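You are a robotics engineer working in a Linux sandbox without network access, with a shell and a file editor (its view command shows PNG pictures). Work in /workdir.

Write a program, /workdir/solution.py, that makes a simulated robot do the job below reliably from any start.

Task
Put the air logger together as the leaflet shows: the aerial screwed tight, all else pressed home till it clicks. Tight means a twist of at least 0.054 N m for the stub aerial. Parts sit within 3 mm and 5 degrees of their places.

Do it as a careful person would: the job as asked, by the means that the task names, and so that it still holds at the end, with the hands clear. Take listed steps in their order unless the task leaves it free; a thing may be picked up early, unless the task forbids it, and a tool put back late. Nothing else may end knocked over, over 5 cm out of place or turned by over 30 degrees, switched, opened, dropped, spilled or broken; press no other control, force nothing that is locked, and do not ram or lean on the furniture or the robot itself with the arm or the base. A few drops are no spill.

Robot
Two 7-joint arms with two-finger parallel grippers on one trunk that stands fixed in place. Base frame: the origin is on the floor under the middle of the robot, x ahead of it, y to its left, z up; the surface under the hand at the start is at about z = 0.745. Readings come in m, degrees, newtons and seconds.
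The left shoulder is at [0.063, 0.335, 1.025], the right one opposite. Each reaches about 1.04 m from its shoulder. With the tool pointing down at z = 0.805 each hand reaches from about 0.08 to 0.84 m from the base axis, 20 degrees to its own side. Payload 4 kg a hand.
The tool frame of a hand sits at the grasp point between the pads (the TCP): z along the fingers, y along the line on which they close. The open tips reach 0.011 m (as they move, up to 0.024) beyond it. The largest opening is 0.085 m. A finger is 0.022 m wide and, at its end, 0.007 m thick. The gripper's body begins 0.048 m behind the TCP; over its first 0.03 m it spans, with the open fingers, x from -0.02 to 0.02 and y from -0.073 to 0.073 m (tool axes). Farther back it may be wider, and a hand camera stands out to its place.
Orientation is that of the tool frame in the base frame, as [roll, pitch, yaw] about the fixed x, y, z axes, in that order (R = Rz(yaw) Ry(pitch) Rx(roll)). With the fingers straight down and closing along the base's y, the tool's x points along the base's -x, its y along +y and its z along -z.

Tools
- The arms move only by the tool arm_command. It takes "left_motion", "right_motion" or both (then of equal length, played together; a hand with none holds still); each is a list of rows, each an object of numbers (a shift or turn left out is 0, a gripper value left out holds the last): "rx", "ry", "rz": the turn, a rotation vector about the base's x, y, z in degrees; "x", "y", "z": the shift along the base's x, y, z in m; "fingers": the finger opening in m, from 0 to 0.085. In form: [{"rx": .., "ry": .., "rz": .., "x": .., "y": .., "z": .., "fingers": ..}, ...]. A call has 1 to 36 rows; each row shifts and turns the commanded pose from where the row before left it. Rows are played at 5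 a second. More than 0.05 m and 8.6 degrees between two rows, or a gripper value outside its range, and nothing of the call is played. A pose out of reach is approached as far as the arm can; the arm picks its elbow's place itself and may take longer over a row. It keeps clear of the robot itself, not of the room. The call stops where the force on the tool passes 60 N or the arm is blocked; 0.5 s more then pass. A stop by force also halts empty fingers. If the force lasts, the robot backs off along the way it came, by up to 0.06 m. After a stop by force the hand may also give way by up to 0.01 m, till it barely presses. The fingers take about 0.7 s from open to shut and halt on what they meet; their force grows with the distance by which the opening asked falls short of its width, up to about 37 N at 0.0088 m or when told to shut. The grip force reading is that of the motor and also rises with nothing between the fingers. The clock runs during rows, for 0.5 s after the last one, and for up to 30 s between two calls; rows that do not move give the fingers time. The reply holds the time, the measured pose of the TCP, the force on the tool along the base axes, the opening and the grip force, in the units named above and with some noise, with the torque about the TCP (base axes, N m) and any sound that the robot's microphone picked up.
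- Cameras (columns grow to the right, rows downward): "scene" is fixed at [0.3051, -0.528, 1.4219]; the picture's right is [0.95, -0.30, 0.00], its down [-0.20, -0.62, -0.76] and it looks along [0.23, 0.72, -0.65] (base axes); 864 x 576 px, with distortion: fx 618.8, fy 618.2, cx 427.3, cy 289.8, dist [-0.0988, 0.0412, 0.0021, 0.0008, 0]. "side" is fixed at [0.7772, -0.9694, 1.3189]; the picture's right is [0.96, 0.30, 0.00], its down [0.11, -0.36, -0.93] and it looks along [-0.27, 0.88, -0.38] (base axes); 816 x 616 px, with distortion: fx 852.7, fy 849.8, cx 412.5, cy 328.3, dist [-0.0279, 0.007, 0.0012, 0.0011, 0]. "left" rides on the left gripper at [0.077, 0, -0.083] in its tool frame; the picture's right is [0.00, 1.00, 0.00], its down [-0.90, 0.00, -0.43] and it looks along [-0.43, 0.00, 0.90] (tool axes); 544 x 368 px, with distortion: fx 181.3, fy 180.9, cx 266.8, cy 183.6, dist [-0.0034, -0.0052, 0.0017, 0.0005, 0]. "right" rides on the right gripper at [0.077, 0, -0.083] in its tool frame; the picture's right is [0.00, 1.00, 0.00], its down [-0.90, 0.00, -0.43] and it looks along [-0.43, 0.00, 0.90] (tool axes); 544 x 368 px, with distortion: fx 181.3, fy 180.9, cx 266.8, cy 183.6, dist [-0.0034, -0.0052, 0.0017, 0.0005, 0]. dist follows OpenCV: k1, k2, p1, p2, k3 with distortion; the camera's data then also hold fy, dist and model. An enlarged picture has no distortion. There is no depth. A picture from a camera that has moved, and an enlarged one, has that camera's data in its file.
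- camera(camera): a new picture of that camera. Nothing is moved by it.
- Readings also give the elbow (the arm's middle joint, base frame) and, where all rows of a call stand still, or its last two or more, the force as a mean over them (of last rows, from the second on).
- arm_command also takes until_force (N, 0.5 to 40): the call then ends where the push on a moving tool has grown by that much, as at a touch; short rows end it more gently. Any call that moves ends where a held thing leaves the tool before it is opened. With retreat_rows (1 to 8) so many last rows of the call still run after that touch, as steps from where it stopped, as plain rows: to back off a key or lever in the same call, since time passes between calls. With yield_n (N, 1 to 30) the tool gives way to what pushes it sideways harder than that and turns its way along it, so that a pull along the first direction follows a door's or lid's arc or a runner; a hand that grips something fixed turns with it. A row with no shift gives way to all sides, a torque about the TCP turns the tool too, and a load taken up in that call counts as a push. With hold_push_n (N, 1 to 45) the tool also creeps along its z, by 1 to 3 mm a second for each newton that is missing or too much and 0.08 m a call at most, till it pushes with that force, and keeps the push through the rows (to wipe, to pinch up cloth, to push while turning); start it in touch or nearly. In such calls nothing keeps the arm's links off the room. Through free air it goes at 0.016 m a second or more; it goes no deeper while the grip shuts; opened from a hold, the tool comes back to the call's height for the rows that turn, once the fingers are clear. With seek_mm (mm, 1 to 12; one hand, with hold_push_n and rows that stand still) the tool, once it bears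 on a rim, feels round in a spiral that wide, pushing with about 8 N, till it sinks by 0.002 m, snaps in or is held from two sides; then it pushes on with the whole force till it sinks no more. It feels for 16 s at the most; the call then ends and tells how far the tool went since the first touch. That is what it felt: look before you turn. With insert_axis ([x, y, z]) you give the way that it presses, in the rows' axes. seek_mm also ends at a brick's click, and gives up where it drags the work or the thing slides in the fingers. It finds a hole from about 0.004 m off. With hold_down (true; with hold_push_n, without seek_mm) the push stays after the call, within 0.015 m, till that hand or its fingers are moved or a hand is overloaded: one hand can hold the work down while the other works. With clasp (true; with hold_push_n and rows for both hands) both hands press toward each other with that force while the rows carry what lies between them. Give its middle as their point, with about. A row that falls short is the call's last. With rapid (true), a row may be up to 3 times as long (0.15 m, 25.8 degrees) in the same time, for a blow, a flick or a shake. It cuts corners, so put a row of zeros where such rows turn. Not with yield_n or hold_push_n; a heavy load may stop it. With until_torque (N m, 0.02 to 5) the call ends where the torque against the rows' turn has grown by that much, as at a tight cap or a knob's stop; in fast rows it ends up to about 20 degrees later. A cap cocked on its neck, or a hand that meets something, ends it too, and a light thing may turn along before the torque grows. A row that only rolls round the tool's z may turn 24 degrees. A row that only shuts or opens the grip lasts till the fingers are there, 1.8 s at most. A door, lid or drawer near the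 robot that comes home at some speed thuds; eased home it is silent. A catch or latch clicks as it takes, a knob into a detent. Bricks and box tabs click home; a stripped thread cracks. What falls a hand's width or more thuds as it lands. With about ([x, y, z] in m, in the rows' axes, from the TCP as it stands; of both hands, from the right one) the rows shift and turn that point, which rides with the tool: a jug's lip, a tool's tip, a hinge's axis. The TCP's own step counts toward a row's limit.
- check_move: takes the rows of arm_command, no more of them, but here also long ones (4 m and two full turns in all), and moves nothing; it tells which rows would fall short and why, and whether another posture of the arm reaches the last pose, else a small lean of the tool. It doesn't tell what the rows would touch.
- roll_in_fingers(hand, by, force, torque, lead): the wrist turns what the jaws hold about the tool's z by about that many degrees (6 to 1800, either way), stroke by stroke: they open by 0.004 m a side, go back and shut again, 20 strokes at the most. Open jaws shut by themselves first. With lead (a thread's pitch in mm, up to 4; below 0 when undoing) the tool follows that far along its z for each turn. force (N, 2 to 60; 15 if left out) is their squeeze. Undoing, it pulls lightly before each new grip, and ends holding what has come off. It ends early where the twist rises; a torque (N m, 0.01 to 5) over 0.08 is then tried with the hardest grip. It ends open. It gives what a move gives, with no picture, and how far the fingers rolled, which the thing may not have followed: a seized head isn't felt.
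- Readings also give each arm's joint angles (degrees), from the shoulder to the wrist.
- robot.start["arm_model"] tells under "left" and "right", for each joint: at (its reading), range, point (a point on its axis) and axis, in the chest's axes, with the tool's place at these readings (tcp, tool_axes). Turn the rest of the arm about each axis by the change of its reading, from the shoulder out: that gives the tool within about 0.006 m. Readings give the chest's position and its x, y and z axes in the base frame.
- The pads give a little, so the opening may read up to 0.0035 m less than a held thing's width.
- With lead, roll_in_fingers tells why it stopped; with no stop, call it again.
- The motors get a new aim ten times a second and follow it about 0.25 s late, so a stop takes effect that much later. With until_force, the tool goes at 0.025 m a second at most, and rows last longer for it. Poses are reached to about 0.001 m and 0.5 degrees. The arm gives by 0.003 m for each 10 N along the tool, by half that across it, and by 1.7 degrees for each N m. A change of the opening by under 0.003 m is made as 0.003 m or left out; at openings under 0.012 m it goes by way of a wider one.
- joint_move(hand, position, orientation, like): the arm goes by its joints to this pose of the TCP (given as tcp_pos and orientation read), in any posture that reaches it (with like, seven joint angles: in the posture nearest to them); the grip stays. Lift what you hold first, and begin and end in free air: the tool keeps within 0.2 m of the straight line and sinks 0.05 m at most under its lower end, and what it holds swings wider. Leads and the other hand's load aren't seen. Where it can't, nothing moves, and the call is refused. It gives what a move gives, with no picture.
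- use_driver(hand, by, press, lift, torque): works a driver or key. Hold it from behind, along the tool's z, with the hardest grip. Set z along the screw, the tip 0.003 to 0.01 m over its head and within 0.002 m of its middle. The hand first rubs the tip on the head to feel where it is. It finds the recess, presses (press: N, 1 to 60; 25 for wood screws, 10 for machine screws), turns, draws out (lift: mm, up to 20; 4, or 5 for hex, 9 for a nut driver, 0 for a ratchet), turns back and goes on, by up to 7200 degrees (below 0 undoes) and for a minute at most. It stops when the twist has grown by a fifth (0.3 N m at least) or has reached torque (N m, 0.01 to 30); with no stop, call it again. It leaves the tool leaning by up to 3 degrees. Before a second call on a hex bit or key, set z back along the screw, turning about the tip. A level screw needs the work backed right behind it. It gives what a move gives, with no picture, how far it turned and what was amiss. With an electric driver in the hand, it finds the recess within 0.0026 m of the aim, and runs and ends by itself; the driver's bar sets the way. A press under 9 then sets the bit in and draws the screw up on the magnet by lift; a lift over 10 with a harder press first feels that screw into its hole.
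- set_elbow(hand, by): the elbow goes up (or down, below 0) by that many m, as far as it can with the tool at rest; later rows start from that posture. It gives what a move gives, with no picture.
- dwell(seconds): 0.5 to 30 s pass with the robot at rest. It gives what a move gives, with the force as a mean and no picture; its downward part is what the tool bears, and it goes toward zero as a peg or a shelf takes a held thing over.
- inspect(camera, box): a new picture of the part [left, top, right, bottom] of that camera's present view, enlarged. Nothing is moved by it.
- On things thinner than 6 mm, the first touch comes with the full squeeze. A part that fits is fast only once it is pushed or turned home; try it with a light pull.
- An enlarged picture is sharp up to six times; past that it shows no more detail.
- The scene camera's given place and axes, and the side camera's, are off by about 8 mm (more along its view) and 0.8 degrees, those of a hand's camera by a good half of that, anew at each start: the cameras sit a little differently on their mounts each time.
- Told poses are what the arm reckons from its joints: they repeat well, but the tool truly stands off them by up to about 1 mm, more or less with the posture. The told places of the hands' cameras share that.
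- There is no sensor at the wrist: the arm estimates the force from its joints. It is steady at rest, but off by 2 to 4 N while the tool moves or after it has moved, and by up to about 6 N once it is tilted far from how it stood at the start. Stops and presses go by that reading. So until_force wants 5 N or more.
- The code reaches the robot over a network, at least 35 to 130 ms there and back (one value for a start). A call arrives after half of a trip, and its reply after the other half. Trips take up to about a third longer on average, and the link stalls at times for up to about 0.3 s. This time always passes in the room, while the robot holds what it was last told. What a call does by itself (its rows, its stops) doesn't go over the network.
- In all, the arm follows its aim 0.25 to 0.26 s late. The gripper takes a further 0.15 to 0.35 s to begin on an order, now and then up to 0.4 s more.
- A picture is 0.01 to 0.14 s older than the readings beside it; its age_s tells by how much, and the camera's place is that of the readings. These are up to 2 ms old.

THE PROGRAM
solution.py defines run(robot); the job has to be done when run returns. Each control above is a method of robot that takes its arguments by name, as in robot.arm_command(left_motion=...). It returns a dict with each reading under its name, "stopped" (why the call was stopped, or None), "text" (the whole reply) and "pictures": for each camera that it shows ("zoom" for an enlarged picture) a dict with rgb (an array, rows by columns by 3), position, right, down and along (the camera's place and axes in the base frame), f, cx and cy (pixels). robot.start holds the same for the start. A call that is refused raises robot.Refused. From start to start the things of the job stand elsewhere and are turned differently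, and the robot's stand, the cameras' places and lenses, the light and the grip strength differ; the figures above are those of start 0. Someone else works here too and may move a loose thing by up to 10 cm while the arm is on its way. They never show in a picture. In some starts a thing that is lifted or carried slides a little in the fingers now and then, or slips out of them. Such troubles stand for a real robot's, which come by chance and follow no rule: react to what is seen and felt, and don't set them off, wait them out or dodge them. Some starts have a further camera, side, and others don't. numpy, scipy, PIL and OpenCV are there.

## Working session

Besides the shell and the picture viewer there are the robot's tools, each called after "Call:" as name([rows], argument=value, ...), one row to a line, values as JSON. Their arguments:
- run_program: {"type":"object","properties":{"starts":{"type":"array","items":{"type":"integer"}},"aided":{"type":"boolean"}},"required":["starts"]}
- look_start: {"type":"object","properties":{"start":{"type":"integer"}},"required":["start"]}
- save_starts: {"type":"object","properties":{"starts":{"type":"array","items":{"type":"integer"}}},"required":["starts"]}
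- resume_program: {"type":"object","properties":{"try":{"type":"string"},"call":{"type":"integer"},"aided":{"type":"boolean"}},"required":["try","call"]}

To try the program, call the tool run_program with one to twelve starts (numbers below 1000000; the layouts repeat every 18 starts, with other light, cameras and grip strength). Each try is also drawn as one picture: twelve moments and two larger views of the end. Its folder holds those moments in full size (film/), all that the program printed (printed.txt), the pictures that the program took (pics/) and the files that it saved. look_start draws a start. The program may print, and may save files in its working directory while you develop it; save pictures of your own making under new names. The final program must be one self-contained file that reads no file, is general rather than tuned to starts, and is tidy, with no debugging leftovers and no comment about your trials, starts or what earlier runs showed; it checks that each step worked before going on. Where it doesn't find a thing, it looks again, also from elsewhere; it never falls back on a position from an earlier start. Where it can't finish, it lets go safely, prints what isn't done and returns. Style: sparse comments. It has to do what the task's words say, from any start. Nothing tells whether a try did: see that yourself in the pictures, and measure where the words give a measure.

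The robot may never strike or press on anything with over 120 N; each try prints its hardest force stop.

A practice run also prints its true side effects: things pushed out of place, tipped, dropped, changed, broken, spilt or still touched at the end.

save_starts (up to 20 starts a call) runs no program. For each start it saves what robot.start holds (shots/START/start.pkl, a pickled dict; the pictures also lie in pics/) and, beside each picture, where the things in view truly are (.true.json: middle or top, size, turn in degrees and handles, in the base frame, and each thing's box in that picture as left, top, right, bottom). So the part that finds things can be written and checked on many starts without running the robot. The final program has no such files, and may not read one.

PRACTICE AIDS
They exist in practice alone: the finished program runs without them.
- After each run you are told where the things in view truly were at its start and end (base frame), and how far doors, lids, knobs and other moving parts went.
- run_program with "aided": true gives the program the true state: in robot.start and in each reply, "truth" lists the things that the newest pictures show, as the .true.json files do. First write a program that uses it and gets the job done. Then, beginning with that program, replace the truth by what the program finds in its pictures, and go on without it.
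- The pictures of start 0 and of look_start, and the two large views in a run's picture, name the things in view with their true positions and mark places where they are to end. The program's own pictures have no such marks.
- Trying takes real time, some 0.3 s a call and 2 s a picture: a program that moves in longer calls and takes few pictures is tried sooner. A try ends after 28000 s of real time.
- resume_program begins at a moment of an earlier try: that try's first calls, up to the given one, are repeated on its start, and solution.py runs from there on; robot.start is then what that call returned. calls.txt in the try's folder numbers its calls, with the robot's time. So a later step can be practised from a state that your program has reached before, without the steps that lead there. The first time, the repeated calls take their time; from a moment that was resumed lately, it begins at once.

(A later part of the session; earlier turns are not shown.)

```bash
cd /workdir && cat src/a_shapes.py && cat dev.py && cat dv.py && cat exp/chaos.py && cat layouts.txt
```

```text
"""Assembles the air logger. Lengths are in mm and angles in degrees."""
import math
from dataclasses import dataclass
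from functools import cached_property, lru_cache

import cv2
import numpy as np
from scipy.optimize import least_squares
from scipy.spatial import ConvexHull
from scipy.spatial.transform import Rotation

TABLE = 745.0


# ---------------------------------------------------------------- poses

def turn(vector):
    return cv2.Rodrigues(np.radians(np.asarray(vector, float)))[0]


def pose(x=0.0, y=0.0, z=0.0, rx=0.0, ry=0.0, rz=0.0):
    T = np.eye(4)
    T[:3, :3] = turn([rx, ry, rz])
    T[:3, 3] = x, y, z
    return T


def placed(position, rotation):
    """A pose from the robot's own units."""
    T = pose(*1000 * np.array(position))
    T[:3, :3] = rotation.as_matrix()
    return T


def twist(T):
    return np.r_[T[:3, 3], Rotation.from_matrix(T[:3, :3]).as_rotvec(degrees=True)]


def inverse(T):
    return np.linalg.inv(T)


def apply(T, points):
    return np.asarray(points, float) @ T[:3, :3].T + T[:3, 3]


def heading(vector):
    return math.degrees(math.atan2(vector[1], vector[0]))


def wrap(angle):
    return (angle + 180.0) % 360.0 - 180.0


def tilt(T):
    return math.degrees(math.acos(np.clip(T[2, 2], -1.0, 1.0)))


def resting(T, height=0.0):
    """The level pose on the bench under this one."""
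    return pose(*T[:2, 3], TABLE + height, rz=heading(T[:, 0]))


def grounded(shape, T):
    """The pose raised or lowered till the shape just touches the bench."""
    return pose(z=TABLE - apply(T, shape.points)[:, 2].min()) @ T


def spun(T, point, vector):
    """The pose turned about one of its points."""
    pivot = apply(T, point)
    return pose(*pivot, *vector) @ pose(*-pivot) @ T


def norm(vector):
    return float(np.linalg.norm(vector))


# ---------------------------------------------------------------- shapes

# A tint is the mix of red, green and blue that is higher inside an edge than outside.
ANY = (0.0, 0.0, 0.0)
LIGHT = (0.33, 0.34, 0.33)
DARK = (-0.33, -0.34, -0.33)
YELLOW = (0.4, 0.4, -0.8)
BLUE = (-0.7, 0.0, 0.7)
RED = (0.8, -0.4, -0.4)
TEAL = (-0.8, 0.4, 0.4)
GREEN = (-0.6, 0.8, -0.2)
ORANGE = (0.7, 0.0, -0.7)
GOLD = (0.8, -0.3, -0.5)
ON_BOARD = (0.2, -0.9, 0.0)
IN_RIM = (-0.2, 0.9, 0.0)


def circle(radius, x=0.0, count=48):
    angles = np.linspace(0, 2 * np.pi, count, endpoint=False)
    return np.c_[x + radius * np.cos(angles), radius * np.sin(angles)]


def oblong(length, width, x=0.0, corner=0.0):
    angles = np.radians(np.linspace(0, 90, 5) if corner else [45.0])
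    arcs = []
    for quarter, (sx, sy) in enumerate([(1, 1), (-1, 1), (-1, -1), (1, -1)]):
        a = angles + quarter * np.pi / 2
        middle = [x + sx * (length / 2 - corner), sy * (width / 2 - corner)]
        arcs.append(middle + corner * np.c_[np.cos(a), np.sin(a)])
    return np.vstack(arcs)


def level(curve, z):
    return np.c_[curve, np.full(len(curve), z)]


def prism(curve, low, high):
    return np.vstack([level(curve, low), level(curve, high)])


def lathe(profile, x=0.0):
    return np.vstack([level(circle(radius, x), z) for radius, z in profile])


def rounded_box(length, width, height, radius):
    layers = []
    for a in np.radians([0, 22.5, 45, 67.5, 90]):
        inset, rise = radius * (1 - math.cos(a)), radius * (1 - math.sin(a))
        curve = oblong(length - 2 * inset, width - 2 * inset, 0, max(radius - inset, 0.01))
        layers += [level(curve, rise), level(curve, height - rise)]
    return np.vstack(layers)


def resample(ring, lengths, step):
    """Evenly spaced points and directions on a closed polygon."""
    ends = np.cumsum(lengths)
    at = (np.arange(max(8, int(ends[-1] / step))) + 0.5)
    at *= ends[-1] / len(at)
    side = np.searchsorted(ends, at)
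    along = (np.roll(ring, -1, axis=0) - ring)[side]
    points = ring[side] + along * (1 - (ends[side] - at) / lengths[side])[:, None]
    return points, along / np.linalg.norm(along, axis=1)[:, None]


class Solid:
    """A convex body: it shows its silhouette if it has a tint, and hides what is behind it."""

    def __init__(self, points, tint=None):
        hull = ConvexHull(points)
        self.points = np.asarray(points, float)[hull.vertices]
        self.planes = np.unique(hull.equations.round(4), axis=0)
        self.tint = tint

    def moved(self, shift):
        return Solid(self.points + shift, self.tint)

    def distance(self, points):
        return (points @ self.planes[:, :3].T + self.planes[:, 3]).max(axis=1)

    def edge(self, eye, step):
        rays = self.points - eye
        ahead = rays.mean(axis=0) / norm(rays.mean(axis=0))
        right = np.cross(ahead, np.eye(3)[np.argmin(abs(ahead))])
        right /= norm(right)
        depth = rays @ ahead
        flat = rays @ np.c_[right, np.cross(right, ahead)] * (depth.mean() / depth)[:, None]
        order = cv2.convexHull(flat.astype(np.float32), returnPoints=False)[:, 0]
        lengths = np.linalg.norm(np.roll(flat[order], -1, axis=0) - flat[order], axis=1)
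        return resample(self.points[order], lengths + 1e-9, step)

    def hides(self, points, eye, margin):
        depth = points @ self.planes[:, :3].T + self.planes[:, 3] - margin
        slope = (eye - points) @ self.planes[:, :3].T
        crossing = -depth / np.where(abs(slope) < 1e-9, 1e-9, slope)
        enter = np.where(slope < 0, crossing, 0.0).max(axis=1)
        leave = np.where(slope >= 0, crossing, 1.0).min(axis=1)
        return enter < leave


class Line:
    """A level curve; for a wall, its height is `facing` where its outside looks at the eye."""

    def __init__(self, curve, z, tint, facing=None):
        self.curve, self.z, self.tint = curve, z, tint
        self.facing = z if facing is None else facing

    def moved(self, shift):
        return Line(self.curve + shift[:2], self.z + shift[2], self.tint, self.facing + shift[2])

    def edge(self, eye, step):
        lengths = np.linalg.norm(np.roll(self.curve, -1, axis=0) - self.curve, axis=1)
        points, along = resample(self.curve, lengths, step)
        outward = along[:, ::-1] * [1, -1]
        faces = ((eye[:2] - points) * outward).sum(axis=1) > 0
        return np.c_[points, np.where(faces, self.facing, self.z)], level(along, 0.0)


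class Shape:
    def __init__(self, *pieces):
        self.pieces = pieces
        self.solids = [p for p in pieces if isinstance(p, Solid)]
        self.edges = [p for p in pieces if p.tint is not None]
        self.points = np.vstack([s.points for s in self.solids])
        self.low, self.high = self.points.min(axis=0), self.points.max(axis=0)
        self.middle = (self.low + self.high) / 2
        self.radius = float(np.linalg.norm(self.points - self.middle, axis=1).max())

    def moved(self, shift):
        return [piece.moved(np.array(shift)) for piece in self.pieces]

    def distance(self, points):
        return np.min([s.distance(points) for s in self.solids], axis=0)

    @cached_property
    def skin(self):
        """Points spread over the surface."""
        ticks = [np.linspace(a, b, 2 + int((b - a) / 4)) for a, b in zip(self.low, self.high)]
        grid = np.stack(np.meshgrid(*ticks), axis=-1).reshape(-1, 3)
        return grid[abs(self.distance(grid) + 0.5) < 2.0]

    def hides(self, points, eye, margin):
        return np.any([s.hides(points, eye, margin) for s in self.solids], axis=0)

    def outline(self, eye, step):
        """Points, directions, tints and piece numbers of the edges that the eye sees."""
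        found = [piece.edge(eye, step) for piece in self.edges]
        points, along = (np.vstack(column) for column in zip(*found))
        piece = np.repeat(np.arange(len(found)), [len(p) for p, _ in found])
        tints = np.array([edge.tint for edge in self.edges])[piece]
        seen = ~self.hides(points, eye, -0.08)
        return points[seen], along[seen], tints[seen], piece[seen]

# ================================================================ DEV
import pickle as _pk, time as _time, sys as _sys, traceback as _tb
np.set_printoptions(precision=2,suppress=True,linewidth=220)
class Dev:
    log=[]; truth={}; n=0; last={}; out=open('trace.txt','w'); notes=[]
_print=print
def trace(*a): _print(*a,file=Dev.out,flush=True)
def print(*a): _print(*a); trace('PRINT',*a)
class Proxy:
    def __init__(s,r):
        s._r=r; s.start=r.start; s.Refused=r.Refused; s._note(r.start)
    def _note(s,r):
        for k,v in r.items():
            if k not in('pictures','text'): Dev.last[k]=v
        for x in r.get('truth') or []: Dev.truth[x['name']]=x
    def __getattr__(s,k):
        f=getattr(s._r,k)
        def g(**a):
            who=[x.name for x in _tb.extract_stack()[:-1] if x.name not in('g','call','play','move','go','run','_run','_run_code','<module>','<genexpr>','<listcomp>','wrapped','__call__')][-3:]
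            try: r=f(**a)
            except s.Refused as e:
                print('REFUSED',k,e); raise
            s._note(r); Dev.n+=1
            if k=='inspect':
                p=dict(r['pictures']['zoom']); p['rgb']=cv2.imencode('.jpg',p['rgb'][...,::-1],[cv2.IMWRITE_JPEG_QUALITY,97,cv2.IMWRITE_JPEG_SAMPLING_FACTOR,cv2.IMWRITE_JPEG_SAMPLING_FACTOR_444])[1]
                Dev.log.append(dict(n=Dev.n,who=who,pic=p,hand=a['camera'],read={k:v for k,v in Dev.last.items() if k.startswith(a['camera'])},truth=dict(Dev.truth),fits=[]))
            else:
                h=a.get('hand') or [x for x in('left','right') if x+'_motion' in a][0] if k!='dwell' else 'left'
                opt={k:v for k,v in a.items() if k not in('hand','position','orientation','like') and not k.endswith('_motion')}
                ex={k:v for k,v in r.items() if v and not k.startswith(("left_","right_","chest","stopped","left joints","right joints")) and k not in('pictures','text','truth','clock')}
                trace(f"  [{Dev.n}] {r['clock']:.0f}s {'/'.join(who[-2:])} {h[0]} {np.array(r[h+'_tcp_pos'])*1000} {r[h+'_orientation']} o={r[h+'_opening']*1000:.1f} F={r[h+'_force']}",opt or '',
                      ('q=%s'%np.round(r[h+'_joint angles']).astype(int)+(' LIKE %s'%np.round(a['like']) if abs(np.array(a['like'])-r[h+'_joint angles']).max()>8 else '')) if k=='joint_move' else '',('STOP '+r['stopped'][:110]) if r['stopped'] else '',ex or '')
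            return r
        return g
_View=View
class View(_View):
    def __init__(s,*a,**k):
        _View.__init__(s,*a,**k); s.entry=Dev.log[-1] if Dev.log else None
        if s.entry is not None: s.entry['camera']=s.camera
_refine=refine
def refine(shape,views,T,*a,**k):
    f=_refine(shape,views,T,*a,**k)
    for v in views:
        if getattr(v,'entry',None) is None: continue
        P,n,t,_=v.outline(shape,f.T)
        if len(P):
            uv=v.project(P)[0]; o,st=v.edges(uv,n,t,3)
            v.entry['fits'].append(dict(uv=uv.astype(np.float16),hit=((abs(o)<1.2)&(st>1.5*v.floor)).any(1),score=f.score,T=f.T,T0=T,size=tuple(shape.high-shape.low)))
    return f
TRUE={BASE:'logger base',BATTERY:'battery pack',DUST:'dust sensor',DISPLAY:'display module',GAS:'gas sensor',COVER:'logger cover',CAP:'inlet cap',KNOB:'menu knob',AERIAL:'stub aerial',HOLDER:'aerial holder'}
def dev_true(part,T):
    t=Dev.truth.get(TRUE[part])
    if not t: return ''
    return 'true-est %s tilt %s'%(np.array(t['centre'])*1000-apply(T,part.shape.middle),t['tilt'])
def dev_seat(part):
    t,b=Dev.truth.get(TRUE[part]),Dev.truth.get('logger base')
    if not t: return ''
    B=pose(*np.array(b['centre'][:2])*1000,TABLE,rz=b['yaw'])
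    return 'seat err %s tilt %s'%(apply(inverse(B),np.r_[t['centre'][:2],t['foot_top_z'][0]]*1000)-part.seat,t['tilt'])
_run=run
def run(robot):
    t=_time.time(); c=_time.process_time()
    try: _run(Proxy(robot))
    except BaseException: _tb.print_exc(file=_sys.stdout)
    print('real',round(_time.time()-t),'cpu',round(_time.process_time()-c),'pictures',len(Dev.log))
    _pk.dump(Dev.log,open('log.pkl','wb'))
import sys,glob,pickle,os; sys.path.insert(0,'/workdir')
from tools import montage, load, truth
for f in sorted(glob.glob('/workdir/src/[a-z]_*.py')): exec(compile(open(f).read(),f,'exec'))
np.set_printoptions(precision=2,suppress=True,linewidth=220)
def getlog(d):
    L=pickle.load(open(d+'/log.pkl','rb'))
    for l in L:
        if l['pic']['rgb'].ndim<3: l['pic']['rgb']=cv2.imdecode(l['pic']['rgb'],1)[...,::-1].copy()
    return L
def toolT(l):
    h=l['hand']; return placed(l['read'][h+'_tcp_pos'],Rotation.from_euler('xyz',l['read'][h+'_orientation'],degrees=True))
def viewof(l,others=()):
    return View(l['pic'],l['camera'],[(hand_shape(round(l['read'][l['hand']+'_opening']*1000),palm=False),toolT(l)),*others])
def bright(im): return (255*(im/225.).clip(0,1)**0.7).astype(np.uint8)
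def shown(l,which=-1):
    im=bright(l['pic']['rgb']); last={}
    for f in l['fits']:
        if f['size'] not in last or which==-1 or f['score']>last[f['size']]['score']: last[f['size']]=f
    for f in last.values():
        for (u,v),h in zip(f['uv'].astype(float),f['hit']): cv2.circle(im,(int(round(u)),int(round(v))),1,(0,255,0) if h else (255,0,0),-1)
    t=f"{l['n']} {'/'.join(l['who'][-2:])} "+' '.join('%.2f'%f['score'] for f in last.values())
    cv2.putText(im,t,(3,16),0,0.55,(0,0,0),3); cv2.putText(im,t,(3,16),0,0.55,(255,255,0),1)
    return im
def draw(l,v,S,f,txt=''):
    img=bright(l['pic']['rgb']); P,n,t,_=v.outline(S,f.T)
    if len(P):
        uv=v.project(P)[0]; o,s=v.edges(uv,n,t,4); hit=((abs(o)<max(1.2,.2/v.scale(P.mean(0))))&(s>1.5*v.floor)).any(1)
        for (a,b),h in zip(uv,hit): cv2.circle(img,(int(round(a)),int(round(b))),1,(0,255,0) if h else (255,0,0),-1)
    cv2.putText(img,'%d %.2f %s'%(l['n'],f.score,txt),(3,16),0,0.55,(255,255,0),1)
    return img
SURVEYS={int(d.split('start')[1]):d for d in glob.glob('/workdir/runs/009_*')+glob.glob('/workdir/runs/010_*')}
NAMES={'logger base':BASE,'battery pack':BATTERY,'dust sensor':DUST,'display module':DISPLAY,'gas sensor':GAS,'logger cover':COVER,'inlet cap':CAP,'menu knob':KNOB,'stub aerial':AERIAL}
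if __name__=='__main__':
    L=getlog(glob.glob('/workdir/runs/'+sys.argv[1]+'*')[0]); a=sys.argv[2:]
    want=[]
    for x in a:
        if '-' in x: p,q=x.split('-'); want+=range(int(p),int(q)+1)
        else: want.append(int(x))
    ims=[shown(l) for l in L if l['n'] in want]; n=len(ims)
    montage(ims,2 if n<=4 else 3 if n<=9 else 4 if n<=16 else 5,'/workdir/pics/m.png',1 if n<=4 else 0.85 if n<=9 else 0.7 if n<=16 else 0.56)
ATTEMPTS=4
_fit=Job.fit; _dropped=set()
def _chaos_fit(self,part):
    arm=self.arm
    if part in _dropped: return _fit(self,part)
    _dropped.add(part); rng=self.rng; mode=self.mode
    if mode=='tilt' and part is COVER: mode='move'
    if mode=='base':
        yaws=[180*round(heading(inverse(arm.hold)[:,0])/180)] if part is COVER else (0,180)
        _,yaw=min(self.seatings(arm,part,yaws))
        T=pose(*rng.uniform(-22,22,2))@self.over_seat(part,yaw,max(self.room.top+15-TABLE-part.seat[2],70))@pose(rz=rng.uniform(-25,25))
< truncated lines 348-445 >
..., 0.753] [0.02, 0.02, 0.016] 157.0 0 [0.745, 0.761]
     stub aerial [0.627, -0.062, 0.79] [0.014, 0.014, 0.078] 77.0 0 [0.751, 0.829]
     aerial holder [0.627, -0.062, 0.752] [0.05, 0.05, 0.014] -103.0 0 [0.745, 0.759]
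6 [0.465, 0.2814, 1.0748] [0.4412, -0.1299, 1.0797] [-180.0, 0.1, -179.8] [180.0, 0.0, 180.0] [ 0.7056 -0.5425  1.4709] [0.0001, -0.0001, 1.0248] ['scene', 'right', 'left', 'side']
     logger base [0.569, 0.143, 0.768] [0.18, 0.058, 0.046] -91.0 0 [0.745, 0.791]
     battery pack [0.598, 0.335, 0.753] [0.026, 0.042, 0.017] -161.0 0 [0.745, 0.762]
     dust sensor [0.503, 0.277, 0.753] [0.036, 0.036, 0.016] 68.0 0 [0.745, 0.761]
     display module [0.457, 0.159, 0.757] [0.032, 0.026, 0.023] 64.0 0 [0.745, 0.768]
     gas sensor [0.473, 0.082, 0.754] [0.017, 0.017, 0.018] -50.0 0 [0.745, 0.763]
     logger cover [0.444, -0.13, 0.759] [0.18, 0.058, 0.028] -127.0 0 [0.745, 0.773]
     inlet cap [0.604, -0.15, 0.753] [0.027, 0.027, 0.016] -99.0 0 [0.745, 0.761]
     menu knob [0.665, 0.126, 0.753] [0.02, 0.02, 0.016] 31.0 0 [0.745, 0.761]
     stub aerial [0.637, -0.04, 0.79] [0.014, 0.014, 0.078] 57.0 0 [0.751, 0.829]
     aerial holder [0.637, -0.04, 0.752] [0.05, 0.05, 0.014] -123.0 0 [0.745, 0.759]
     steel thumb nut [0.595, -0.458, 0.849] [0.019, 0.019, 0.012] -90.0 0 [0.843, 0.855]
7 [0.4649, 0.4035, 1.0133] [0.4908, -0.5314, 1.0137] [-180.0, 0.0, -180.0] [-179.9, 0.0, -179.9] [ 0.8401 -0.4727  1.6955] [0.0001, -0.0, 1.0248] ['scene', 'right', 'left', 'side']
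     logger base [0.631, 0.363, 0.768] [0.18, 0.058, 0.046] -26.0 0 [0.745, 0.791]
     battery pack [0.464, 0.212, 0.753] [0.026, 0.042, 0.017] -90.0 0 [0.745, 0.762]
     dust sensor [0.462, 0.321, 0.753] [0.036, 0.036, 0.016] 21.0 0 [0.745, 0.761]
     display module [0.561, 0.202, 0.757] [0.032, 0.026, 0.023] 155.0 0 [0.745, 0.768]
     gas sensor [0.577, 0.102, 0.754] [0.017, 0.017, 0.018] -82.0 0 [0.745, 0.763]
     logger cover [0.724, 0.168, 0.759] [0.18, 0.058, 0.028] 99.0 0 [0.745, 0.773]
     inlet cap [0.514, 0.078, 0.753] [0.027, 0.027, 0.016] 7.0 0 [0.745, 0.761]
     menu knob [0.709, -0.022, 0.753] [0.02, 0.02, 0.016] 24.0 0 [0.745, 0.761]
     stub aerial [0.586, -0.112, 0.79] [0.014, 0.014, 0.078] 67.0 0 [0.751, 0.829]
     steel thumb nut [0.595, -0.458, 0.849] [0.019, 0.019, 0.012] -90.0 0 [0.843, 0.855]
     fan guard [0.595, -0.5, 0.839] [0.104, 0.044, 0.008] -90.0 0 [0.835, 0.843]
     dust filter [0.595, -0.5, 0.831] [0.11, 0.051, 0.008] -90.0 0 [0.827, 0.835]
     fan shroud [0.595, -0.5, 0.822] [0.116, 0.058, 0.01] -90.0 0 [0.817, 0.827]
     new fan [0.595, -0.5, 0.807] [0.05, 0.05, 0.02] -90.0 0 [0.797, 0.817]
     file server [0.595, -0.5, 0.797] [0.15, 0.104, 0.104] -90.0 0 [0.745, 0.849]
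8 [0.4243, 0.4428, 1.0915] [0.3762, -0.0002, 1.0276] [180.0, 0.0, 180.0] [180.0, 0.0, -180.0] [ 0.4464 -0.4766  1.4886] [-0.0, -0.0002, 1.0249] ['scene', 'right', 'left', 'side']
     logger base [0.492, 0.198, 0.768] [0.18, 0.058, 0.046] 162.0 0 [0.745, 0.791]
     battery pack [0.448, 0.377, 0.753] [0.026, 0.042, 0.017] -142.0 0 [0.745, 0.762]
     dust sensor [0.478, 0.107, 0.753] [0.036, 0.036, 0.016] -99.0 0 [0.745, 0.761]
     display module [0.669, 0.205, 0.757] [0.032, 0.026, 0.023] 127.0 0 [0.745, 0.768]
     gas sensor [0.505, 0.288, 0.754] [0.017, 0.017, 0.018] 131.0 0 [0.745, 0.763]
     logger cover [0.4, 0.0, 0.759] [0.18, 0.058, 0.028] -96.0 0 [0.745, 0.773]
     inlet cap [0.54, 0.364, 0.753] [0.027, 0.027, 0.016] -79.0 0 [0.745, 0.761]
     menu knob [0.673, 0.128, 0.753] [0.02, 0.02, 0.016] -171.0 0 [0.745, 0.761]
     stub aerial [0.579, 0.012, 0.79] [0.014, 0.014, 0.078] 101.0 0 [0.751, 0.829]
     aerial holder [0.579, 0.012, 0.752] [0.05, 0.05, 0.014] -79.0 0 [0.745, 0.759]
9 [0.4726, 0.4121, 1.0486] [0.3756, 0.0066, 1.0521] [-180.0, 0.0, -180.0] [-180.0, 0.0, -179.9] [0.8206 0.3398 1.6133] [-0.0, -0.0001, 1.0248] ['scene', 'right', 'left', 'side']
     logger base [0.47, 0.114, 0.768] [0.18, 0.058, 0.046] -86.0 0 [0.745, 0.791]
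     battery pack [0.451, 0.278, 0.753] [0.026, 0.042, 0.017] 96.0 0 [0.745, 0.762]
     dust sensor [0.34, 0.192, 0.753] [0.036, 0.036, 0.016] 43.0 0 [0.745, 0.761]
     display module [0.293, -0.018, 0.757] [0.032, 0.026, 0.023] -81.0 0 [0.745, 0.768]
     gas sensor [0.503, 0.398, 0.754] [0.017, 0.017, 0.018] 138.0 0 [0.745, 0.763]
     logger cover [0.376, 0.017, 0.759] [0.18, 0.058, 0.028] 82.0 0 [0.745, 0.773]
     inlet cap [0.35, 0.28, 0.753] [0.027, 0.027, 0.016] -81.0 0 [0.745, 0.761]
     menu knob [0.396, 0.151, 0.753] [0.02, 0.02, 0.016] 98.0 0 [0.745, 0.761]
     stub aerial [0.494, -0.064, 0.79] [0.014, 0.014, 0.078] 103.0 0 [0.751, 0.829]
     aerial holder [0.494, -0.064, 0.752] [0.05, 0.05, 0.014] -77.0 0 [0.745, 0.759]
     air logger leaflet [0.729, 0.023, 0.878] [0.42, 0.193, 0.265] -88.0 0 [0.745, 1.01]
10 [0.3768, 0.3915, 1.003] [0.3755, -0.0231, 1.0758] [-180.0, 0.0, 180.0] [180.0, 0.0, -180.0] [ 0.0767 -0.8514  1.565 ] [-0.0001, 0.0001, 1.025] ['scene', 'right', 'left', 'side']
     logger base [0.532, 0.219, 0.768] [0.18, 0.058, 0.046] 88.0 0 [0.745, 0.791]
     battery pack [0.419, 0.296, 0.753] [0.026, 0.042, 0.017] -80.0 0 [0.745, 0.762]
     dust sensor [0.571, 0.376, 0.753] [0.036, 0.036, 0.016] 40.0 0 [0.745, 0.761]
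     display module [0.638, 0.299, 0.757] [0.032, 0.026, 0.023] -121.0 0 [0.745, 0.768]
     gas sensor [0.359, 0.269, 0.754] [0.017, 0.017, 0.018] 52.0 0 [0.745, 0.763]
     logger cover [0.353, 0.067, 0.759] [0.18, 0.058, 0.028] -96.0 0 [0.745, 0.773]
     inlet cap [0.465, 0.106, 0.753] [0.027, 0.027, 0.016] 64.0 0 [0.745, 0.761]
     menu knob [0.503, 0.031, 0.753] [0.02, 0.02, 0.016] 160.0 0 [0.745, 0.761]
     stub aerial [0.593, -0.001, 0.79] [0.014, 0.014, 0.078] 106.0 0 [0.751, 0.829]
     aerial holder [0.593, -0.001, 0.752] [0.05, 0.05, 0.014] -74.0 0 [0.745, 0.759]
11 [0.4767, 0.2612, 1.0729] [0.5322, -0.1088, 0.9865] [-180.0, 0.1, 180.0] [180.0, 0.1, 179.9] [ 0.8203 -0.3125  1.5452] [-0.0, 0.0002, 1.0247] ['scene', 'right', 'left', 'side']
     logger base [0.481, 0.186, 0.768] [0.18, 0.058, 0.046] -85.0 0 [0.745, 0.791]
     battery pack [0.354, 0.211, 0.753] [0.026, 0.042, 0.017] -63.0 0 [0.745, 0.762]
     dust sensor [0.616, 0.096, 0.753] [0.036, 0.036, 0.016] 104.0 0 [0.745, 0.761]
     display module [0.395, 0.325, 0.757] [0.032, 0.026, 0.023] -72.0 0 [0.745, 0.768]
     gas sensor [0.426, 0.067, 0.754] [0.017, 0.017, 0.018] 75.0 0 [0.745, 0.763]
     logger cover [0.358, -0.09, 0.759] [0.18, 0.058, 0.028] 73.0 0 [0.745, 0.773]
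     inlet cap [0.521, 0.043, 0.753] [0.027, 0.027, 0.016] -178.0 0 [0.745, 0.761]
     menu knob [0.461, -0.139, 0.753] [0.02, 0.02, 0.016] -167.0 0 [0.745, 0.761]
     stub aerial [0.502, -0.033, 0.79] [0.014, 0.014, 0.078] 88.0 0 [0.751, 0.829]
     aerial holder [0.502, -0.033, 0.752] [0.05, 0.05, 0.014] -92.0 0 [0.745, 0.759]
     steel thumb nut [0.495, -0.458, 0.849] [0.019, 0.019, 0.012] -90.0 0 [0.843, 0.855]
     air logger leaflet [0.788, 0.208, 0.878] [0.42, 0.193, 0.265] -87.0 0 [0.745, 1.01]
     fan guard [0.495, -0.5, 0.839] [0.104, 0.044, 0.008] -90.0 0 [0.835, 0.843]
     dust filter [0.495, -0.5, 0.831] [0.11, 0.051, 0.008] -90.0 0 [0.827, 0.835]
     fan shroud [0.495, -0.5, 0.822] [0.116, 0.058, 0.01] -90.0 0 [0.817, 0.827]
     file server [0.495, -0.5, 0.797] [0.15, 0.104, 0.104] -90.0 0 [0.745, 0.849]
12 [0.4655, 0.4198, 1.0926] [0.4583, -0.0344, 0.9902] [-180.0, 0.1, -179.9] [180.0, 0.0, 180.0] [-0.0134 -0.2827  1.5197] [-0.0, 0.0, 1.025] ['scene', 'right', 'left', 'side']
     logger base [0.585, 0.335, 0.768] [0.18, 0.058, 0.046] 120.0 0 [0.745, 0.791]
     battery pack [0.54, 0.057, 0.753] [0.026, 0.042, 0.017] -33.0 0 [0.745, 0.762]
     dust sensor [0.407, 0.247, 0.753] [0.036, 0.036, 0.016] -72.0 0 [0.745, 0.761]
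     display module [0.524, 0.136, 0.757] [0.032, 0.026, 0.023] 5.0 0 [0.745, 0.768]
     gas sensor [0.535, -0.042, 0.754] [0.017, 0.017, 0.018] 101.0 0 [0.745, 0.763]
     logger cover [0.396, 0.067, 0.759] [0.18, 0.058, 0.028] 40.0 0 [0.745, 0.773]
     inlet cap [0.308, 0.186, 0.753] [0.027, 0.027, 0.016] 66.0 0 [0.745, 0.761]
     menu knob [0.383, -0.045, 0.753] [0.02, 0.02, 0.016] -18.0 0 [0.745, 0.761]
     stub aerial [0.438, -0.102, 0.79] [0.014, 0.014, 0.078] 96.0 0 [0.751, 0.829]
     aerial holder [0.438, -0.102, 0.752] [0.05, 0.05, 0.014] -84.0 0 [0.745, 0.759]
     air logger leaflet [0.796, 0.084, 0.878] [0.42, 0.193, 0.265] -94.0 0 [0.745, 1.01]
     steel thumb nut [0.495, -0.458, 0.849] [0.019, 0.019, 0.012] -90.0 0 [0.843, 0.855]
13 [0.4955, 0.3838, 0.9944] [0.4496, -0.0945, 1.0841] [180.0, 0.0, 180.0] [-180.0, 0.0, -180.0] [ 0.2528 -0.5586  1.4303] [-0.0001, 0.0, 1.0248] ['scene', 'right', 'left', 'side']
     logger base [0.453, 0.113, 0.768] [0.18, 0.058, 0.046] -86.0 0 [0.745, 0.791]
     battery pack [0.449, 0.245, 0.753] [0.026, 0.042, 0.017] 68.0 0 [0.745, 0.762]
     dust sensor [0.571, 0.189, 0.753] [0.036, 0.036, 0.016] -152.0 0 [0.745, 0.761]
     display module [0.445, 0.308, 0.757] [0.032, 0.026, 0.023] 72.0 0 [0.745, 0.768]
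     gas sensor [0.334, 0.232, 0.754] [0.017, 0.017, 0.018] 139.0 0 [0.745, 0.763]
     logger cover [0.355, -0.096, 0.759] [0.18, 0.058, 0.028] -75.0 0 [0.745, 0.773]
     inlet cap [0.587, -0.004, 0.753] [0.027, 0.027, 0.016] -60.0 0 [0.745, 0.761]
     menu knob [0.365, 0.138, 0.753] [0.02, 0.02, 0.016] -19.0 0 [0.745, 0.761]
     stub aerial [0.366, 0.058, 0.79] [0.014, 0.014, 0.078] 76.0 0 [0.751, 0.829]
     air logger leaflet [0.735, 0.21, 0.878] [0.42, 0.193, 0.265] -87.0 0 [0.745, 1.01]
     aerial holder [0.366, 0.058, 0.752] [0.05, 0.05, 0.014] -104.0 0 [0.745, 0.759]
     steel thumb nut [0.445, -0.458, 0.849] [0.019, 0.019, 0.012] -90.0 0 [0.843, 0.855]
14 [0.4544, 0.2979, 1.077] [0.3757, -0.0144, 1.0574] [179.9, -0.1, -179.9] [180.0, 0.1, -180.0] [ 0.6957 -0.3259  1.5469] [-0.0, -0.0, 1.0249] ['scene', 'right', 'left', 'side']
     logger base [0.534, 0.19, 0.768] [0.18, 0.058, 0.046] -44.0 0 [0.745, 0.791]
     battery pack [0.309, 0.356, 0.753] [0.026, 0.042, 0.017] -67.0 0 [0.745, 0.762]
     dust sensor [0.56, 0.339, 0.753] [0.036, 0.036, 0.016] -10.0 0 [0.745, 0.761]
     display module [0.386, -0.083, 0.757] [0.032, 0.026, 0.023] -150.0 0 [0.745, 0.768]
     gas sensor [0.513, 0.304, 0.754] [0.017, 0.017, 0.018] -74.0 0 [0.745, 0.763]
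     logger cover [0.325, 0.063, 0.759] [0.18, 0.058, 0.028] 108.0 0 [0.745, 0.773]
     inlet cap [0.377, -0.151, 0.753] [0.027, 0.027, 0.016] 3.0 0 [0.745, 0.761]
     menu knob [0.457, 0.002, 0.753] [0.02, 0.02, 0.016] 150.0 0 [0.745, 0.761]
     stub aerial [0.51, -0.053, 0.79] [0.014, 0.014, 0.078] 93.0 0 [0.751, 0.829]
     aerial holder [0.51, -0.053, 0.752] [0.05, 0.05, 0.014] -87.0 0 [0.745, 0.759]
     air logger leaflet [0.747, 0.189, 0.878] [0.42, 0.193, 0.265] -89.0 0 [0.745, 1.01]
15 [0.2925, 0.3553, 1.0084] [0.5079, -0.4893, 1.0331] [179.9, 0.0, 180.0] [-180.0, 0.0, -180.0] [ 0.1885 -0.6795  1.5302] [-0.0, 0.0001, 1.0248] ['scene', 'right', 'left', 'side']
     logger base [0.522, 0.165, 0.768] [0.18, 0.058, 0.046] -94.0 0 [0.745, 0.791]
     battery pack [0.399, 0.169, 0.753] [0.026, 0.042, 0.017] -157.0 0 [0.745, 0.762]
     dust sensor [0.536, 0.387, 0.753] [0.036, 0.036, 0.016] -172.0 0 [0.745, 0.761]
     display module [0.617, 0.152, 0.757] [0.032, 0.026, 0.023] -24.0 0 [0.745, 0.768]
     gas sensor [0.519, 0.287, 0.754] [0.017, 0.017, 0.018] 146.0 0 [0.745, 0.763]
     logger cover [0.384, -0.094, 0.759] [0.18, 0.058, 0.028] 88.0 0 [0.745, 0.773]
     inlet cap [0.474, 0.333, 0.753] [0.027, 0.027, 0.016] 177.0 0 [0.745, 0.761]
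     menu knob [0.601, -0.05, 0.753] [0.02, 0.02, 0.016] 143.0 0 [0.745, 0.761]
     stub aerial [0.618, 0.055, 0.79] [0.014, 0.014, 0.078] 58.0 0 [0.751, 0.829]
     steel thumb nut [0.545, -0.408, 0.849] [0.019, 0.019, 0.012] -90.0 0 [0.843, 0.855]
     fan guard [0.545, -0.45, 0.839] [0.104, 0.044, 0.008] -90.0 0 [0.835, 0.843]
     dust filter [0.545, -0.45, 0.831] [0.11, 0.051, 0.008] -90.0 0 [0.827, 0.835]
     fan shroud [0.545, -0.45, 0.822] [0.116, 0.058, 0.01] -90.0 0 [0.817, 0.827]
     new fan [0.545, -0.45, 0.807] [0.05, 0.05, 0.02] -90.0 0 [0.797, 0.817]
     file server [0.545, -0.45, 0.797] [0.15, 0.104, 0.104] -90.0 0 [0.745, 0.849]
16 [0.4949, 0.4902, 0.9991] [0.4554, -0.063, 0.9825] [180.0, 0.0, 180.0] [180.0, 0.0, 180.0] [-0.0605 -0.3222  1.3906] [-0.0001, -0.0001, 1.0248] ['scene', 'right', 'left', 'side']
     logger base [0.379, 0.166, 0.768] [0.18, 0.058, 0.046] 90.0 0 [0.745, 0.791]
     battery pack [0.483, 0.262, 0.753] [0.026, 0.042, 0.017] 89.0 0 [0.745, 0.762]
     dust sensor [0.475, 0.372, 0.753] [0.036, 0.036, 0.016] 24.0 0 [0.745, 0.761]
     display module [0.391, 0.454, 0.757] [0.032, 0.026, 0.023] 22.0 0 [0.745, 0.768]
     gas sensor [0.479, -0.072, 0.754] [0.017, 0.017, 0.018] 78.0 0 [0.745, 0.763]
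     logger cover [0.308, 0.318, 0.759] [0.18, 0.058, 0.028] 3.0 0 [0.745, 0.773]
     inlet cap [0.3, 0.205, 0.753] [0.027, 0.027, 0.016] 42.0 0 [0.745, 0.761]
     menu knob [0.228, 0.146, 0.753] [0.02, 0.02, 0.016] -70.0 0 [0.745, 0.761]
     stub aerial [0.52, 0.042, 0.79] [0.014, 0.014, 0.078] 113.0 0 [0.751, 0.829]
     aerial holder [0.52, 0.042, 0.752] [0.05, 0.05, 0.014] -67.0 0 [0.745, 0.759]
     steel thumb nut [0.445, -0.358, 0.849] [0.019, 0.019, 0.012] -90.0 0 [0.843, 0.855]
     fan guard [0.445, -0.4, 0.839] [0.104, 0.044, 0.008] -90.0 0 [0.835, 0.843]
     dust filter [0.445, -0.4, 0.831] [0.11, 0.051, 0.008] -90.0 0 [0.827, 0.835]
     fan shroud [0.445, -0.4, 0.822] [0.116, 0.058, 0.01] -90.0 0 [0.817, 0.827]
     file server [0.445, -0.4, 0.797] [0.15, 0.104, 0.104] -90.0 0 [0.745, 0.849]
     air logger leaflet [0.717, 0.201, 0.878] [0.42, 0.193, 0.265] -90.0 0 [0.745, 1.01]
17 [0.4643, 0.4222, 1.0917] [0.4583, -0.0397, 0.9829] [180.0, 0.1, -180.0] [180.0, 0.0, -180.0] [-0.0603 -0.3062  1.4342] [0.0001, -0.0, 1.0248] ['scene', 'right', 'left', 'side']
     logger base [0.386, 0.12, 0.768] [0.18, 0.058, 0.046] -180.0 0 [0.745, 0.791]
     battery pack [0.25, 0.105, 0.753] [0.026, 0.042, 0.017] 157.0 0 [0.745, 0.762]
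     dust sensor [0.306, 0.245, 0.753] [0.036, 0.036, 0.016] -39.0 0 [0.745, 0.761]
     display module [0.48, 0.343, 0.757] [0.032, 0.026, 0.023] -178.0 0 [0.745, 0.768]
     gas sensor [0.366, 0.014, 0.754] [0.017, 0.017, 0.018] 177.0 0 [0.745, 0.763]
     logger cover [0.527, 0.147, 0.759] [0.18, 0.058, 0.028] -88.0 0 [0.745, 0.773]
     inlet cap [0.444, 0.199, 0.753] [0.027, 0.027, 0.016] -140.0 0 [0.745, 0.761]
     menu knob [0.286, -0.074, 0.753] [0.02, 0.02, 0.016] -63.0 0 [0.745, 0.761]
     stub aerial [0.488, -0.083, 0.79] [0.014, 0.014, 0.078] 83.0 0 [0.751, 0.829]
     aerial holder [0.488, -0.083, 0.752] [0.05, 0.05, 0.014] -97.0 0 [0.745, 0.759]
     air logger leaflet [0.692, 0.137, 0.878] [0.42, 0.193, 0.265] -89.0 0 [0.745, 1.01]
     steel thumb nut [0.445, -0.458, 0.849] [0.019, 0.019, 0.012] -90.0 0 [0.843, 0.855]
```

```bash
cd /workdir && ls runs | tail -30; for d in runs/01[5-9]_* runs/020_start0; do echo == $d; grep -E 'left the tool|^PRINT' $d/trace.txt | cut -c1-200; done; cat exp/chaos.py
```

```text
009_start2
009_start3
009_start4
009_start5
009_start6
009_start7
009_start8
009_start9
010_start0
010_start13
010_start14
010_start15
010_start16
010_start17
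011_start3
012_start3
013_start3
014_start3
015_start3
016_start3
017_start3
018_start0
018_start1
018_start2
019_start2
019_start4
019_start6
019_start7
020_start0
020_start1
== runs/015_start3
== runs/016_start3
== runs/017_start3
== runs/018_start0
PRINT display: the display is not where it was
  [211] 329s fit/travel l [349.2 -62.4 883.1] [-179.9, 0.2, -55.5] o=0.0 F=[0.0, -0.2, -1.6]  q=[ 66  34  20  92 -13  56  13] LIKE [ 33.  30.  20. 100. -13.  52. -38.] STOP stopped (left hand): the he
PRINT menu knob: it slipped out of the fingers
PRINT real 810 cpu 38 pictures 114
== runs/018_start1
PRINT battery: the battery is not where it was
PRINT real 728 cpu 31 pictures 102
== runs/018_start2
PRINT dust sensor: the base is not where it was
PRINT display: it does not enter its place
PRINT display: it does not enter its place
PRINT display: it does not enter its place
PRINT display: it does not enter its place
PRINT display: it does not enter its place
PRINT display: it does not enter its place
PRINT display: it does not enter its place
PRINT display: it does not enter its place
PRINT real 1044 cpu 120 pictures 192
== runs/019_start2
  [40] 87s pick/rise l [405.  360.7 802.3] [179.9, 0.0, 65.3] o=15.2 F=[-0.5, -0.9, -1.1]   STOP stopped in row 1 (left hand): the held thing left the tool; the commanded pose is now the measured one 
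PRINT battery: it slipped out of the fingers
PRINT The logger is assembled.
PRINT real 860 cpu 47 pictures 108
== runs/019_start4
  [45] 106s put_down/rise l [608.8 -45.  886.1] [179.9, -0.3, -86.2] o=0.0 F=[0.7, 1.9, -2.2]   STOP stopped in row 1 (left hand): the held thing left the tool; the commanded pose is now the measured 
PRINT battery: it slipped out of the fingers
PRINT battery: not found: battery
PRINT battery: not found: battery
PRINT battery: not found: battery
PRINT battery: not found: battery
PRINT battery: not found: battery
PRINT battery: not found: battery
PRINT Not fitted: battery, dust sensor, display, gas sensor, cover, inlet cap, menu knob, aerial
PRINT real 605 cpu 66 pictures 166
== runs/019_start6
PRINT inlet cap: it is not on its seat
PRINT inlet cap: not found: inlet cap
PRINT inlet cap: not found: inlet cap
PRINT inlet cap: not found: inlet cap
PRINT inlet cap: not found: inlet cap
PRINT inlet cap: not found: inlet cap
PRINT inlet cap: not found: inlet cap
PRINT Not fitted: inlet cap, menu knob, aerial
PRINT real 940 cpu 66 pictures 225
== runs/019_start7
PRINT battery: the battery is not where it was
PRINT menu knob: the menu knob is not where it was
PRINT The logger is assembled.
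PRINT real 851 cpu 40 pictures 104
== runs/020_start0
PRINT 5308 tilt
PRINT battery: no posture reaches there
PRINT dust sensor: no posture reaches there
PRINT display: no posture reaches there
PRINT gas sensor: no posture reaches there
PRINT cover: test drop
PRINT inlet cap: no posture reaches there
PRINT menu knob: no posture reaches there
PRINT aerial: no posture reaches there
PRINT real 1117 cpu 96 pictures 102
ATTEMPTS=4
_fit=Job.fit; _dropped=set()
def _chaos_fit(self,part):
    arm=self.arm
    if part in _dropped: return _fit(self,part)
    _dropped.add(part); rng=self.rng; mode=self.mode
    if mode=='tilt' and part is COVER: mode='move'
    if mode=='base':
        yaws=[180*round(heading(inverse(arm.hold)[:,0])/180)] if part is COVER else (0,180)
        _,yaw=min(self.seatings(arm,part,yaws))
        T=pose(*rng.uniform(-22,22,2))@self.over_seat(part,yaw,max(self.room.top+15-TABLE-part.seat[2],70))@pose(rz=rng.uniform(-25,25))
        arm.travel(T,self.room); arm.fingers(arm.opening+14)
    else:
        xy=self.free_spots(part)[0]; yaw=heading(xy-arm.shoulder[:2])+rng.uniform(-60,60)
        if mode=='tilt':
            T=pointing((*xy,TABLE+150),yaw,rng.uniform(55,70)); arm.travel(T,self.room)
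            arm.go(pose(z=TABLE+45-arm.bulk(T)[:,2].min())@T); arm.fingers(arm.opening+14)
        else:
            d=np.array([math.cos(math.radians(yaw+70)),math.sin(math.radians(yaw+70))])
            T=pointing((*(xy-d*110),arm.tool[2,3]),yaw); arm.travel(T,self.room)
            rows=[dict(x=d[0]*.03,y=d[1]*.03) for _ in range(5)]; rows[1]['fingers']=(arm.opening+10)/1000
            arm.held=None; arm.play(rows); arm.aim=arm.tool
    arm.held=None; arm.play([{}]*5); self.rise(arm); arm.look(None)
    t=Dev.truth.get(TRUE[part]); trace('DROPPED',part.name,mode,t['centre'],'tilt',t['tilt'],'tool',arm.tool[:2,3])
    raise Slipped('test drop')
Job.fit=_chaos_fit
def run(robot):
    job=Job(robot); k=int(round(robot.start['left_tcp_pos'][0]*1e4))
    job.rng=np.random.default_rng(k+SEED); job.mode=MODES.get(k) or ['base','tilt','move'][k%3]; print(k,job.mode)
    for part in STEPS:
        if not job.install(part):
            print('FAILED',part.name); job.back_off(); job.missing=(lambda m=job.missing,p=part:[q for q in m() if q is not p]); job.arm.held=None
    job.withdraw()
SEED=0; MODES={5308:'tilt',3958:'base'}grep: runs/015_start3/trace.txt: No such file or directory
grep: runs/016_start3/trace.txt: No such file or directory
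grep: runs/017_start3/trace.txt: No such file or directory
```

```bash
cd /workdir && sed -n 40,85p runs/018_start0/trace.txt | cut -c1-220; nproc; free -g
```

```text
  [42] 91s fetch/pick l [346.9 226.8 794.4] [179.9, 0.0, -0.9] o=42.0 F=[-0.3, 0.1, -1.7]    
  [43] 92s pick/rise l [346.5 227.  884.5] [179.9, 0.0, -0.8] o=42.0 F=[-0.7, 1.2, -1.3]    
  [44] 101s fit/travel l [594.9 247.6 885.4] [180.0, 0.1, -149.3] o=42.0 F=[-2.3, 0.1, -0.3]  q=[ 18  40  16  81 -11  61 149]  
recheck base 0.81 [ 547.48  219.8   745.     -0.     -0.   -149.32] [-0.02  0.06  0.04] true-est [ 0.52 -0.8   0.  ] tilt 0
regauge (0.51, [0.01, -0.51, -0.0, -0.0]) (0.51, [0.01, -0.51, -0.02, 0.0]) (1.0, [0.62, -0.28, -0.69, -0.17]) (1.0, [0.62, -0.28, -0.69, -0.17]) true-est [ 0.09 -1.28 -0.04] tilt 0
  [47] 103s fit/land l [594.7 247.9 793. ] [179.9, 0.1, -149.3] o=42.0 F=[-1.5, 0.3, 0.5]    
recheck base 0.75 [ 547.71  219.42  745.     -0.     -0.   -149.38] [-0.    0.45 -0.06] true-est [ 0.29 -0.42  0.  ] tilt 0
regauge (1.0, [-0.0, 0.01, -0.01, -0.0]) (1.0, [0.01, 0.01, -0.03, 0.0]) (1.0, [0.03, 0.01, -0.09, 0.25]) (1.0, [-0.0, 0.01, -0.01, -0.0]) true-est [-0.24 -0.32  0.17] tilt 0
  [50] 105s land/settle l [595.8 247.6 788.1] [180.0, 0.2, -149.3] o=42.0 F=[-1.0, 0.6, 0.7]    
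  [51] 106s land/settle l [595.8 247.6 788.3] [180.0, 0.2, -149.3] o=42.0 F=[-0.9, 0.6, 0.7]    
  [52] 107s land/settle l [595.8 247.6 788.3] [180.0, 0.2, -149.3] o=42.0 F=[-1.0, 0.7, 0.7]    
  [53] 108s land/settle l [597.1 248.2 788. ] [180.0, 0.2, -149.3] o=42.0 F=[-1.3, 0.6, 0.3]    
before [-1.12  0.25  6.03]
  [54] 109s land/lower l [596.6 248.2 782.9] [179.9, 0.1, -149.3] o=42.0 F=[0.0, -0.1, 1.0] {'until_force': 7}  STOP stopped in row 5 (left hand): the force on the tool changed by as much as was asked; the commanded pose
touch [-0.64 -0.06  0.93]
  [55] 112s fit/lower l [595.9 248.2 781.7] [179.9, 0.2, -149.3] o=42.0 F=[-2.1, -0.5, 2.2] {'until_force': 28}  STOP stopped in row 10 (left hand): the force on the tool changed by as much as was asked; the commanded po
pushed [-0.08 -0.42 -0.27]        snap
  [56] 113s let_go/fingers l [596.8 247.8 781.8] [179.9, 0.2, -149.3] o=50.8 F=[-0.1, -0.8, 0.0]    
  [57] 114s fit/let_go l [596.3 248.3 821.2] [179.9, 0.2, -149.3] o=50.8 F=[-0.5, 1.1, -1.7]    
recheck base 0.76 [ 547.7   219.75  745.     -0.     -0.   -149.35] [-0.16 -0.29  0.03] true-est [ 0.3  -0.75  0.  ] tilt 0
recheck base 0.76 [ 547.76  219.61  745.     -0.      0.   -149.43] [ 0.03  0.15 -0.09] true-est [ 0.24 -0.61  0.  ] tilt 0
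DONE battery        snap   0.77 height 0.6466238556971575 seat err [0.29 0.21 0.  ] tilt 0
plan left (0.5756002899636751, 0)
  [61] 118s pick/rise l [596.6 248.1 895.3] [179.9, 0.2, -149.3] o=50.8 F=[-1.7, 1.4, -0.3]    
  [62] 125s pick/travel l [483.8 378.1 894.5] [179.8, -0.2, -11.2] o=50.8 F=[0.4, 1.0, -0.1]  q=[  7  26  20 104 -12  51  29]  
recheck dust sensor 0.99 [484.28 378.85 745.    -0.    -0.   -11.22] [ 0.11 -0.08  0.05] true-est [ 0.72 -0.85 -0.05] tilt 0
  [64] 126s fetch/pick l [483.3 378.7 796.2] [179.8, -0.1, -11.3] o=50.8 F=[-0.5, 1.2, -0.4]    
recheck dust sensor 0.75 [484.31 378.61 745.    -0.    -0.   -11.14] [ 0.08 -0.22  0.08] true-est [ 0.69 -0.61 -0.05] tilt 0
  [66] 128s fetch/pick l [484.2 378.7 775.1] [179.8, -0.2, -11.2] o=50.8 F=[-0.3, 0.7, 0.4] {'until_force': 12}   
  [67] 130s pick/fingers l [484.4 378.7 775.4] [179.8, -0.2, -11.2] o=35.9 F=[-0.2, 0.7, 0.6]    
grip 0.48 [ 0.2  -0.14 -0.95  0.03  0.1  -0.33] true-est [ 0.97 -0.47 -0.05] tilt 0
  [69] 132s fetch/pick l [483.9 378.4 794.9] [179.8, -0.2, -11.3] o=35.9 F=[-0.8, 0.7, -1.2]    
  [70] 133s pick/rise l [484.  378.8 886.6] [179.9, 0.0, -11.2] o=35.9 F=[0.6, 0.5, -1.2]    
  [71] 140s fit/travel l [563.9 228.2 886.1] [180.0, -0.1, -149.1] o=35.9 F=[-1.1, 1.8, -0.5]  q=[ 21  37  16  86 -11  58 147]  
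recheck base 0.83 [ 548.04  219.9   745.     -0.     -0.   -149.31] [-0.4  -0.11  0.12] true-est [-0.04 -0.9   0.  ] tilt 0
regauge (0.59, [0.01, 0.04, -0.0, -0.0]) (0.79, [0.01, 0.02, -0.34, -0.0]) (0.98, [0.54, 0.04, -0.92, -0.22]) (0.98, [0.54, 0.04, -0.92, -0.22]) true-est [-0.19 -1.46 -0.26] tilt 0
  [74] 142s fit/land l [563.4 228.7 793.1] [179.9, -0.2, -149.0] o=35.9 F=[-0.3, 0.2, -0.2]    
recheck base 0.84 [ 547.86  219.38  745.     -0.      0.   -149.43] [ 0.42  0.36 -0.12] true-est [ 0.14 -0.38  0.  ] tilt 0
regauge (0.98, [0.0, 0.03, -0.0, -0.0]) (0.98, [0.01, 0.03, -0.02, -0.0]) (0.97, [0.07, 0.03, -0.09, -0.09]) (0.98, [0.0, 0.03, -0.0, -0.0]) true-est [ 0.23 -0.46 -0.8 ] tilt 0
  [77] 143s land/settle l [564.2 228.6 789.1] [179.9, -0.1, -149.0] o=35.9 F=[-0.6, 0.5, 0.3]    
before [-0.01  0.12  6.16]
  [78] 144s land/lower l [564.5 228.5 784.3] [179.9, -0.1, -149.0] o=35.9 F=[-0.2, 1.3, 1.4] {'until_force': 7}  STOP stopped in row 4 (left hand): the force on the tool changed by as much as was asked; the commanded pos
touch [-0.22  0.36  1.36]
  [79] 147s fit/lower l [564.5 228.9 780.7] [180.0, -0.1, -149.0] o=35.9 F=[-0.2, 0.5, -1.1] {'until_force': 28}  STOP stopped in row 11 (left hand): the force on the tool changed by as much as was asked; the commanded p
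pushed [-0.42  0.07 -2.24]     snap
  [80] 148s let_go/fingers l [564.3 228.2 781.7] [179.9, -0.1, -149.5] o=43.7 F=[-0.6, 1.0, -0.4]    
2
               total        used        free      shared  buff/cache   available
Mem:               3           0           3           0           0           3
Swap:              0           0           0
```

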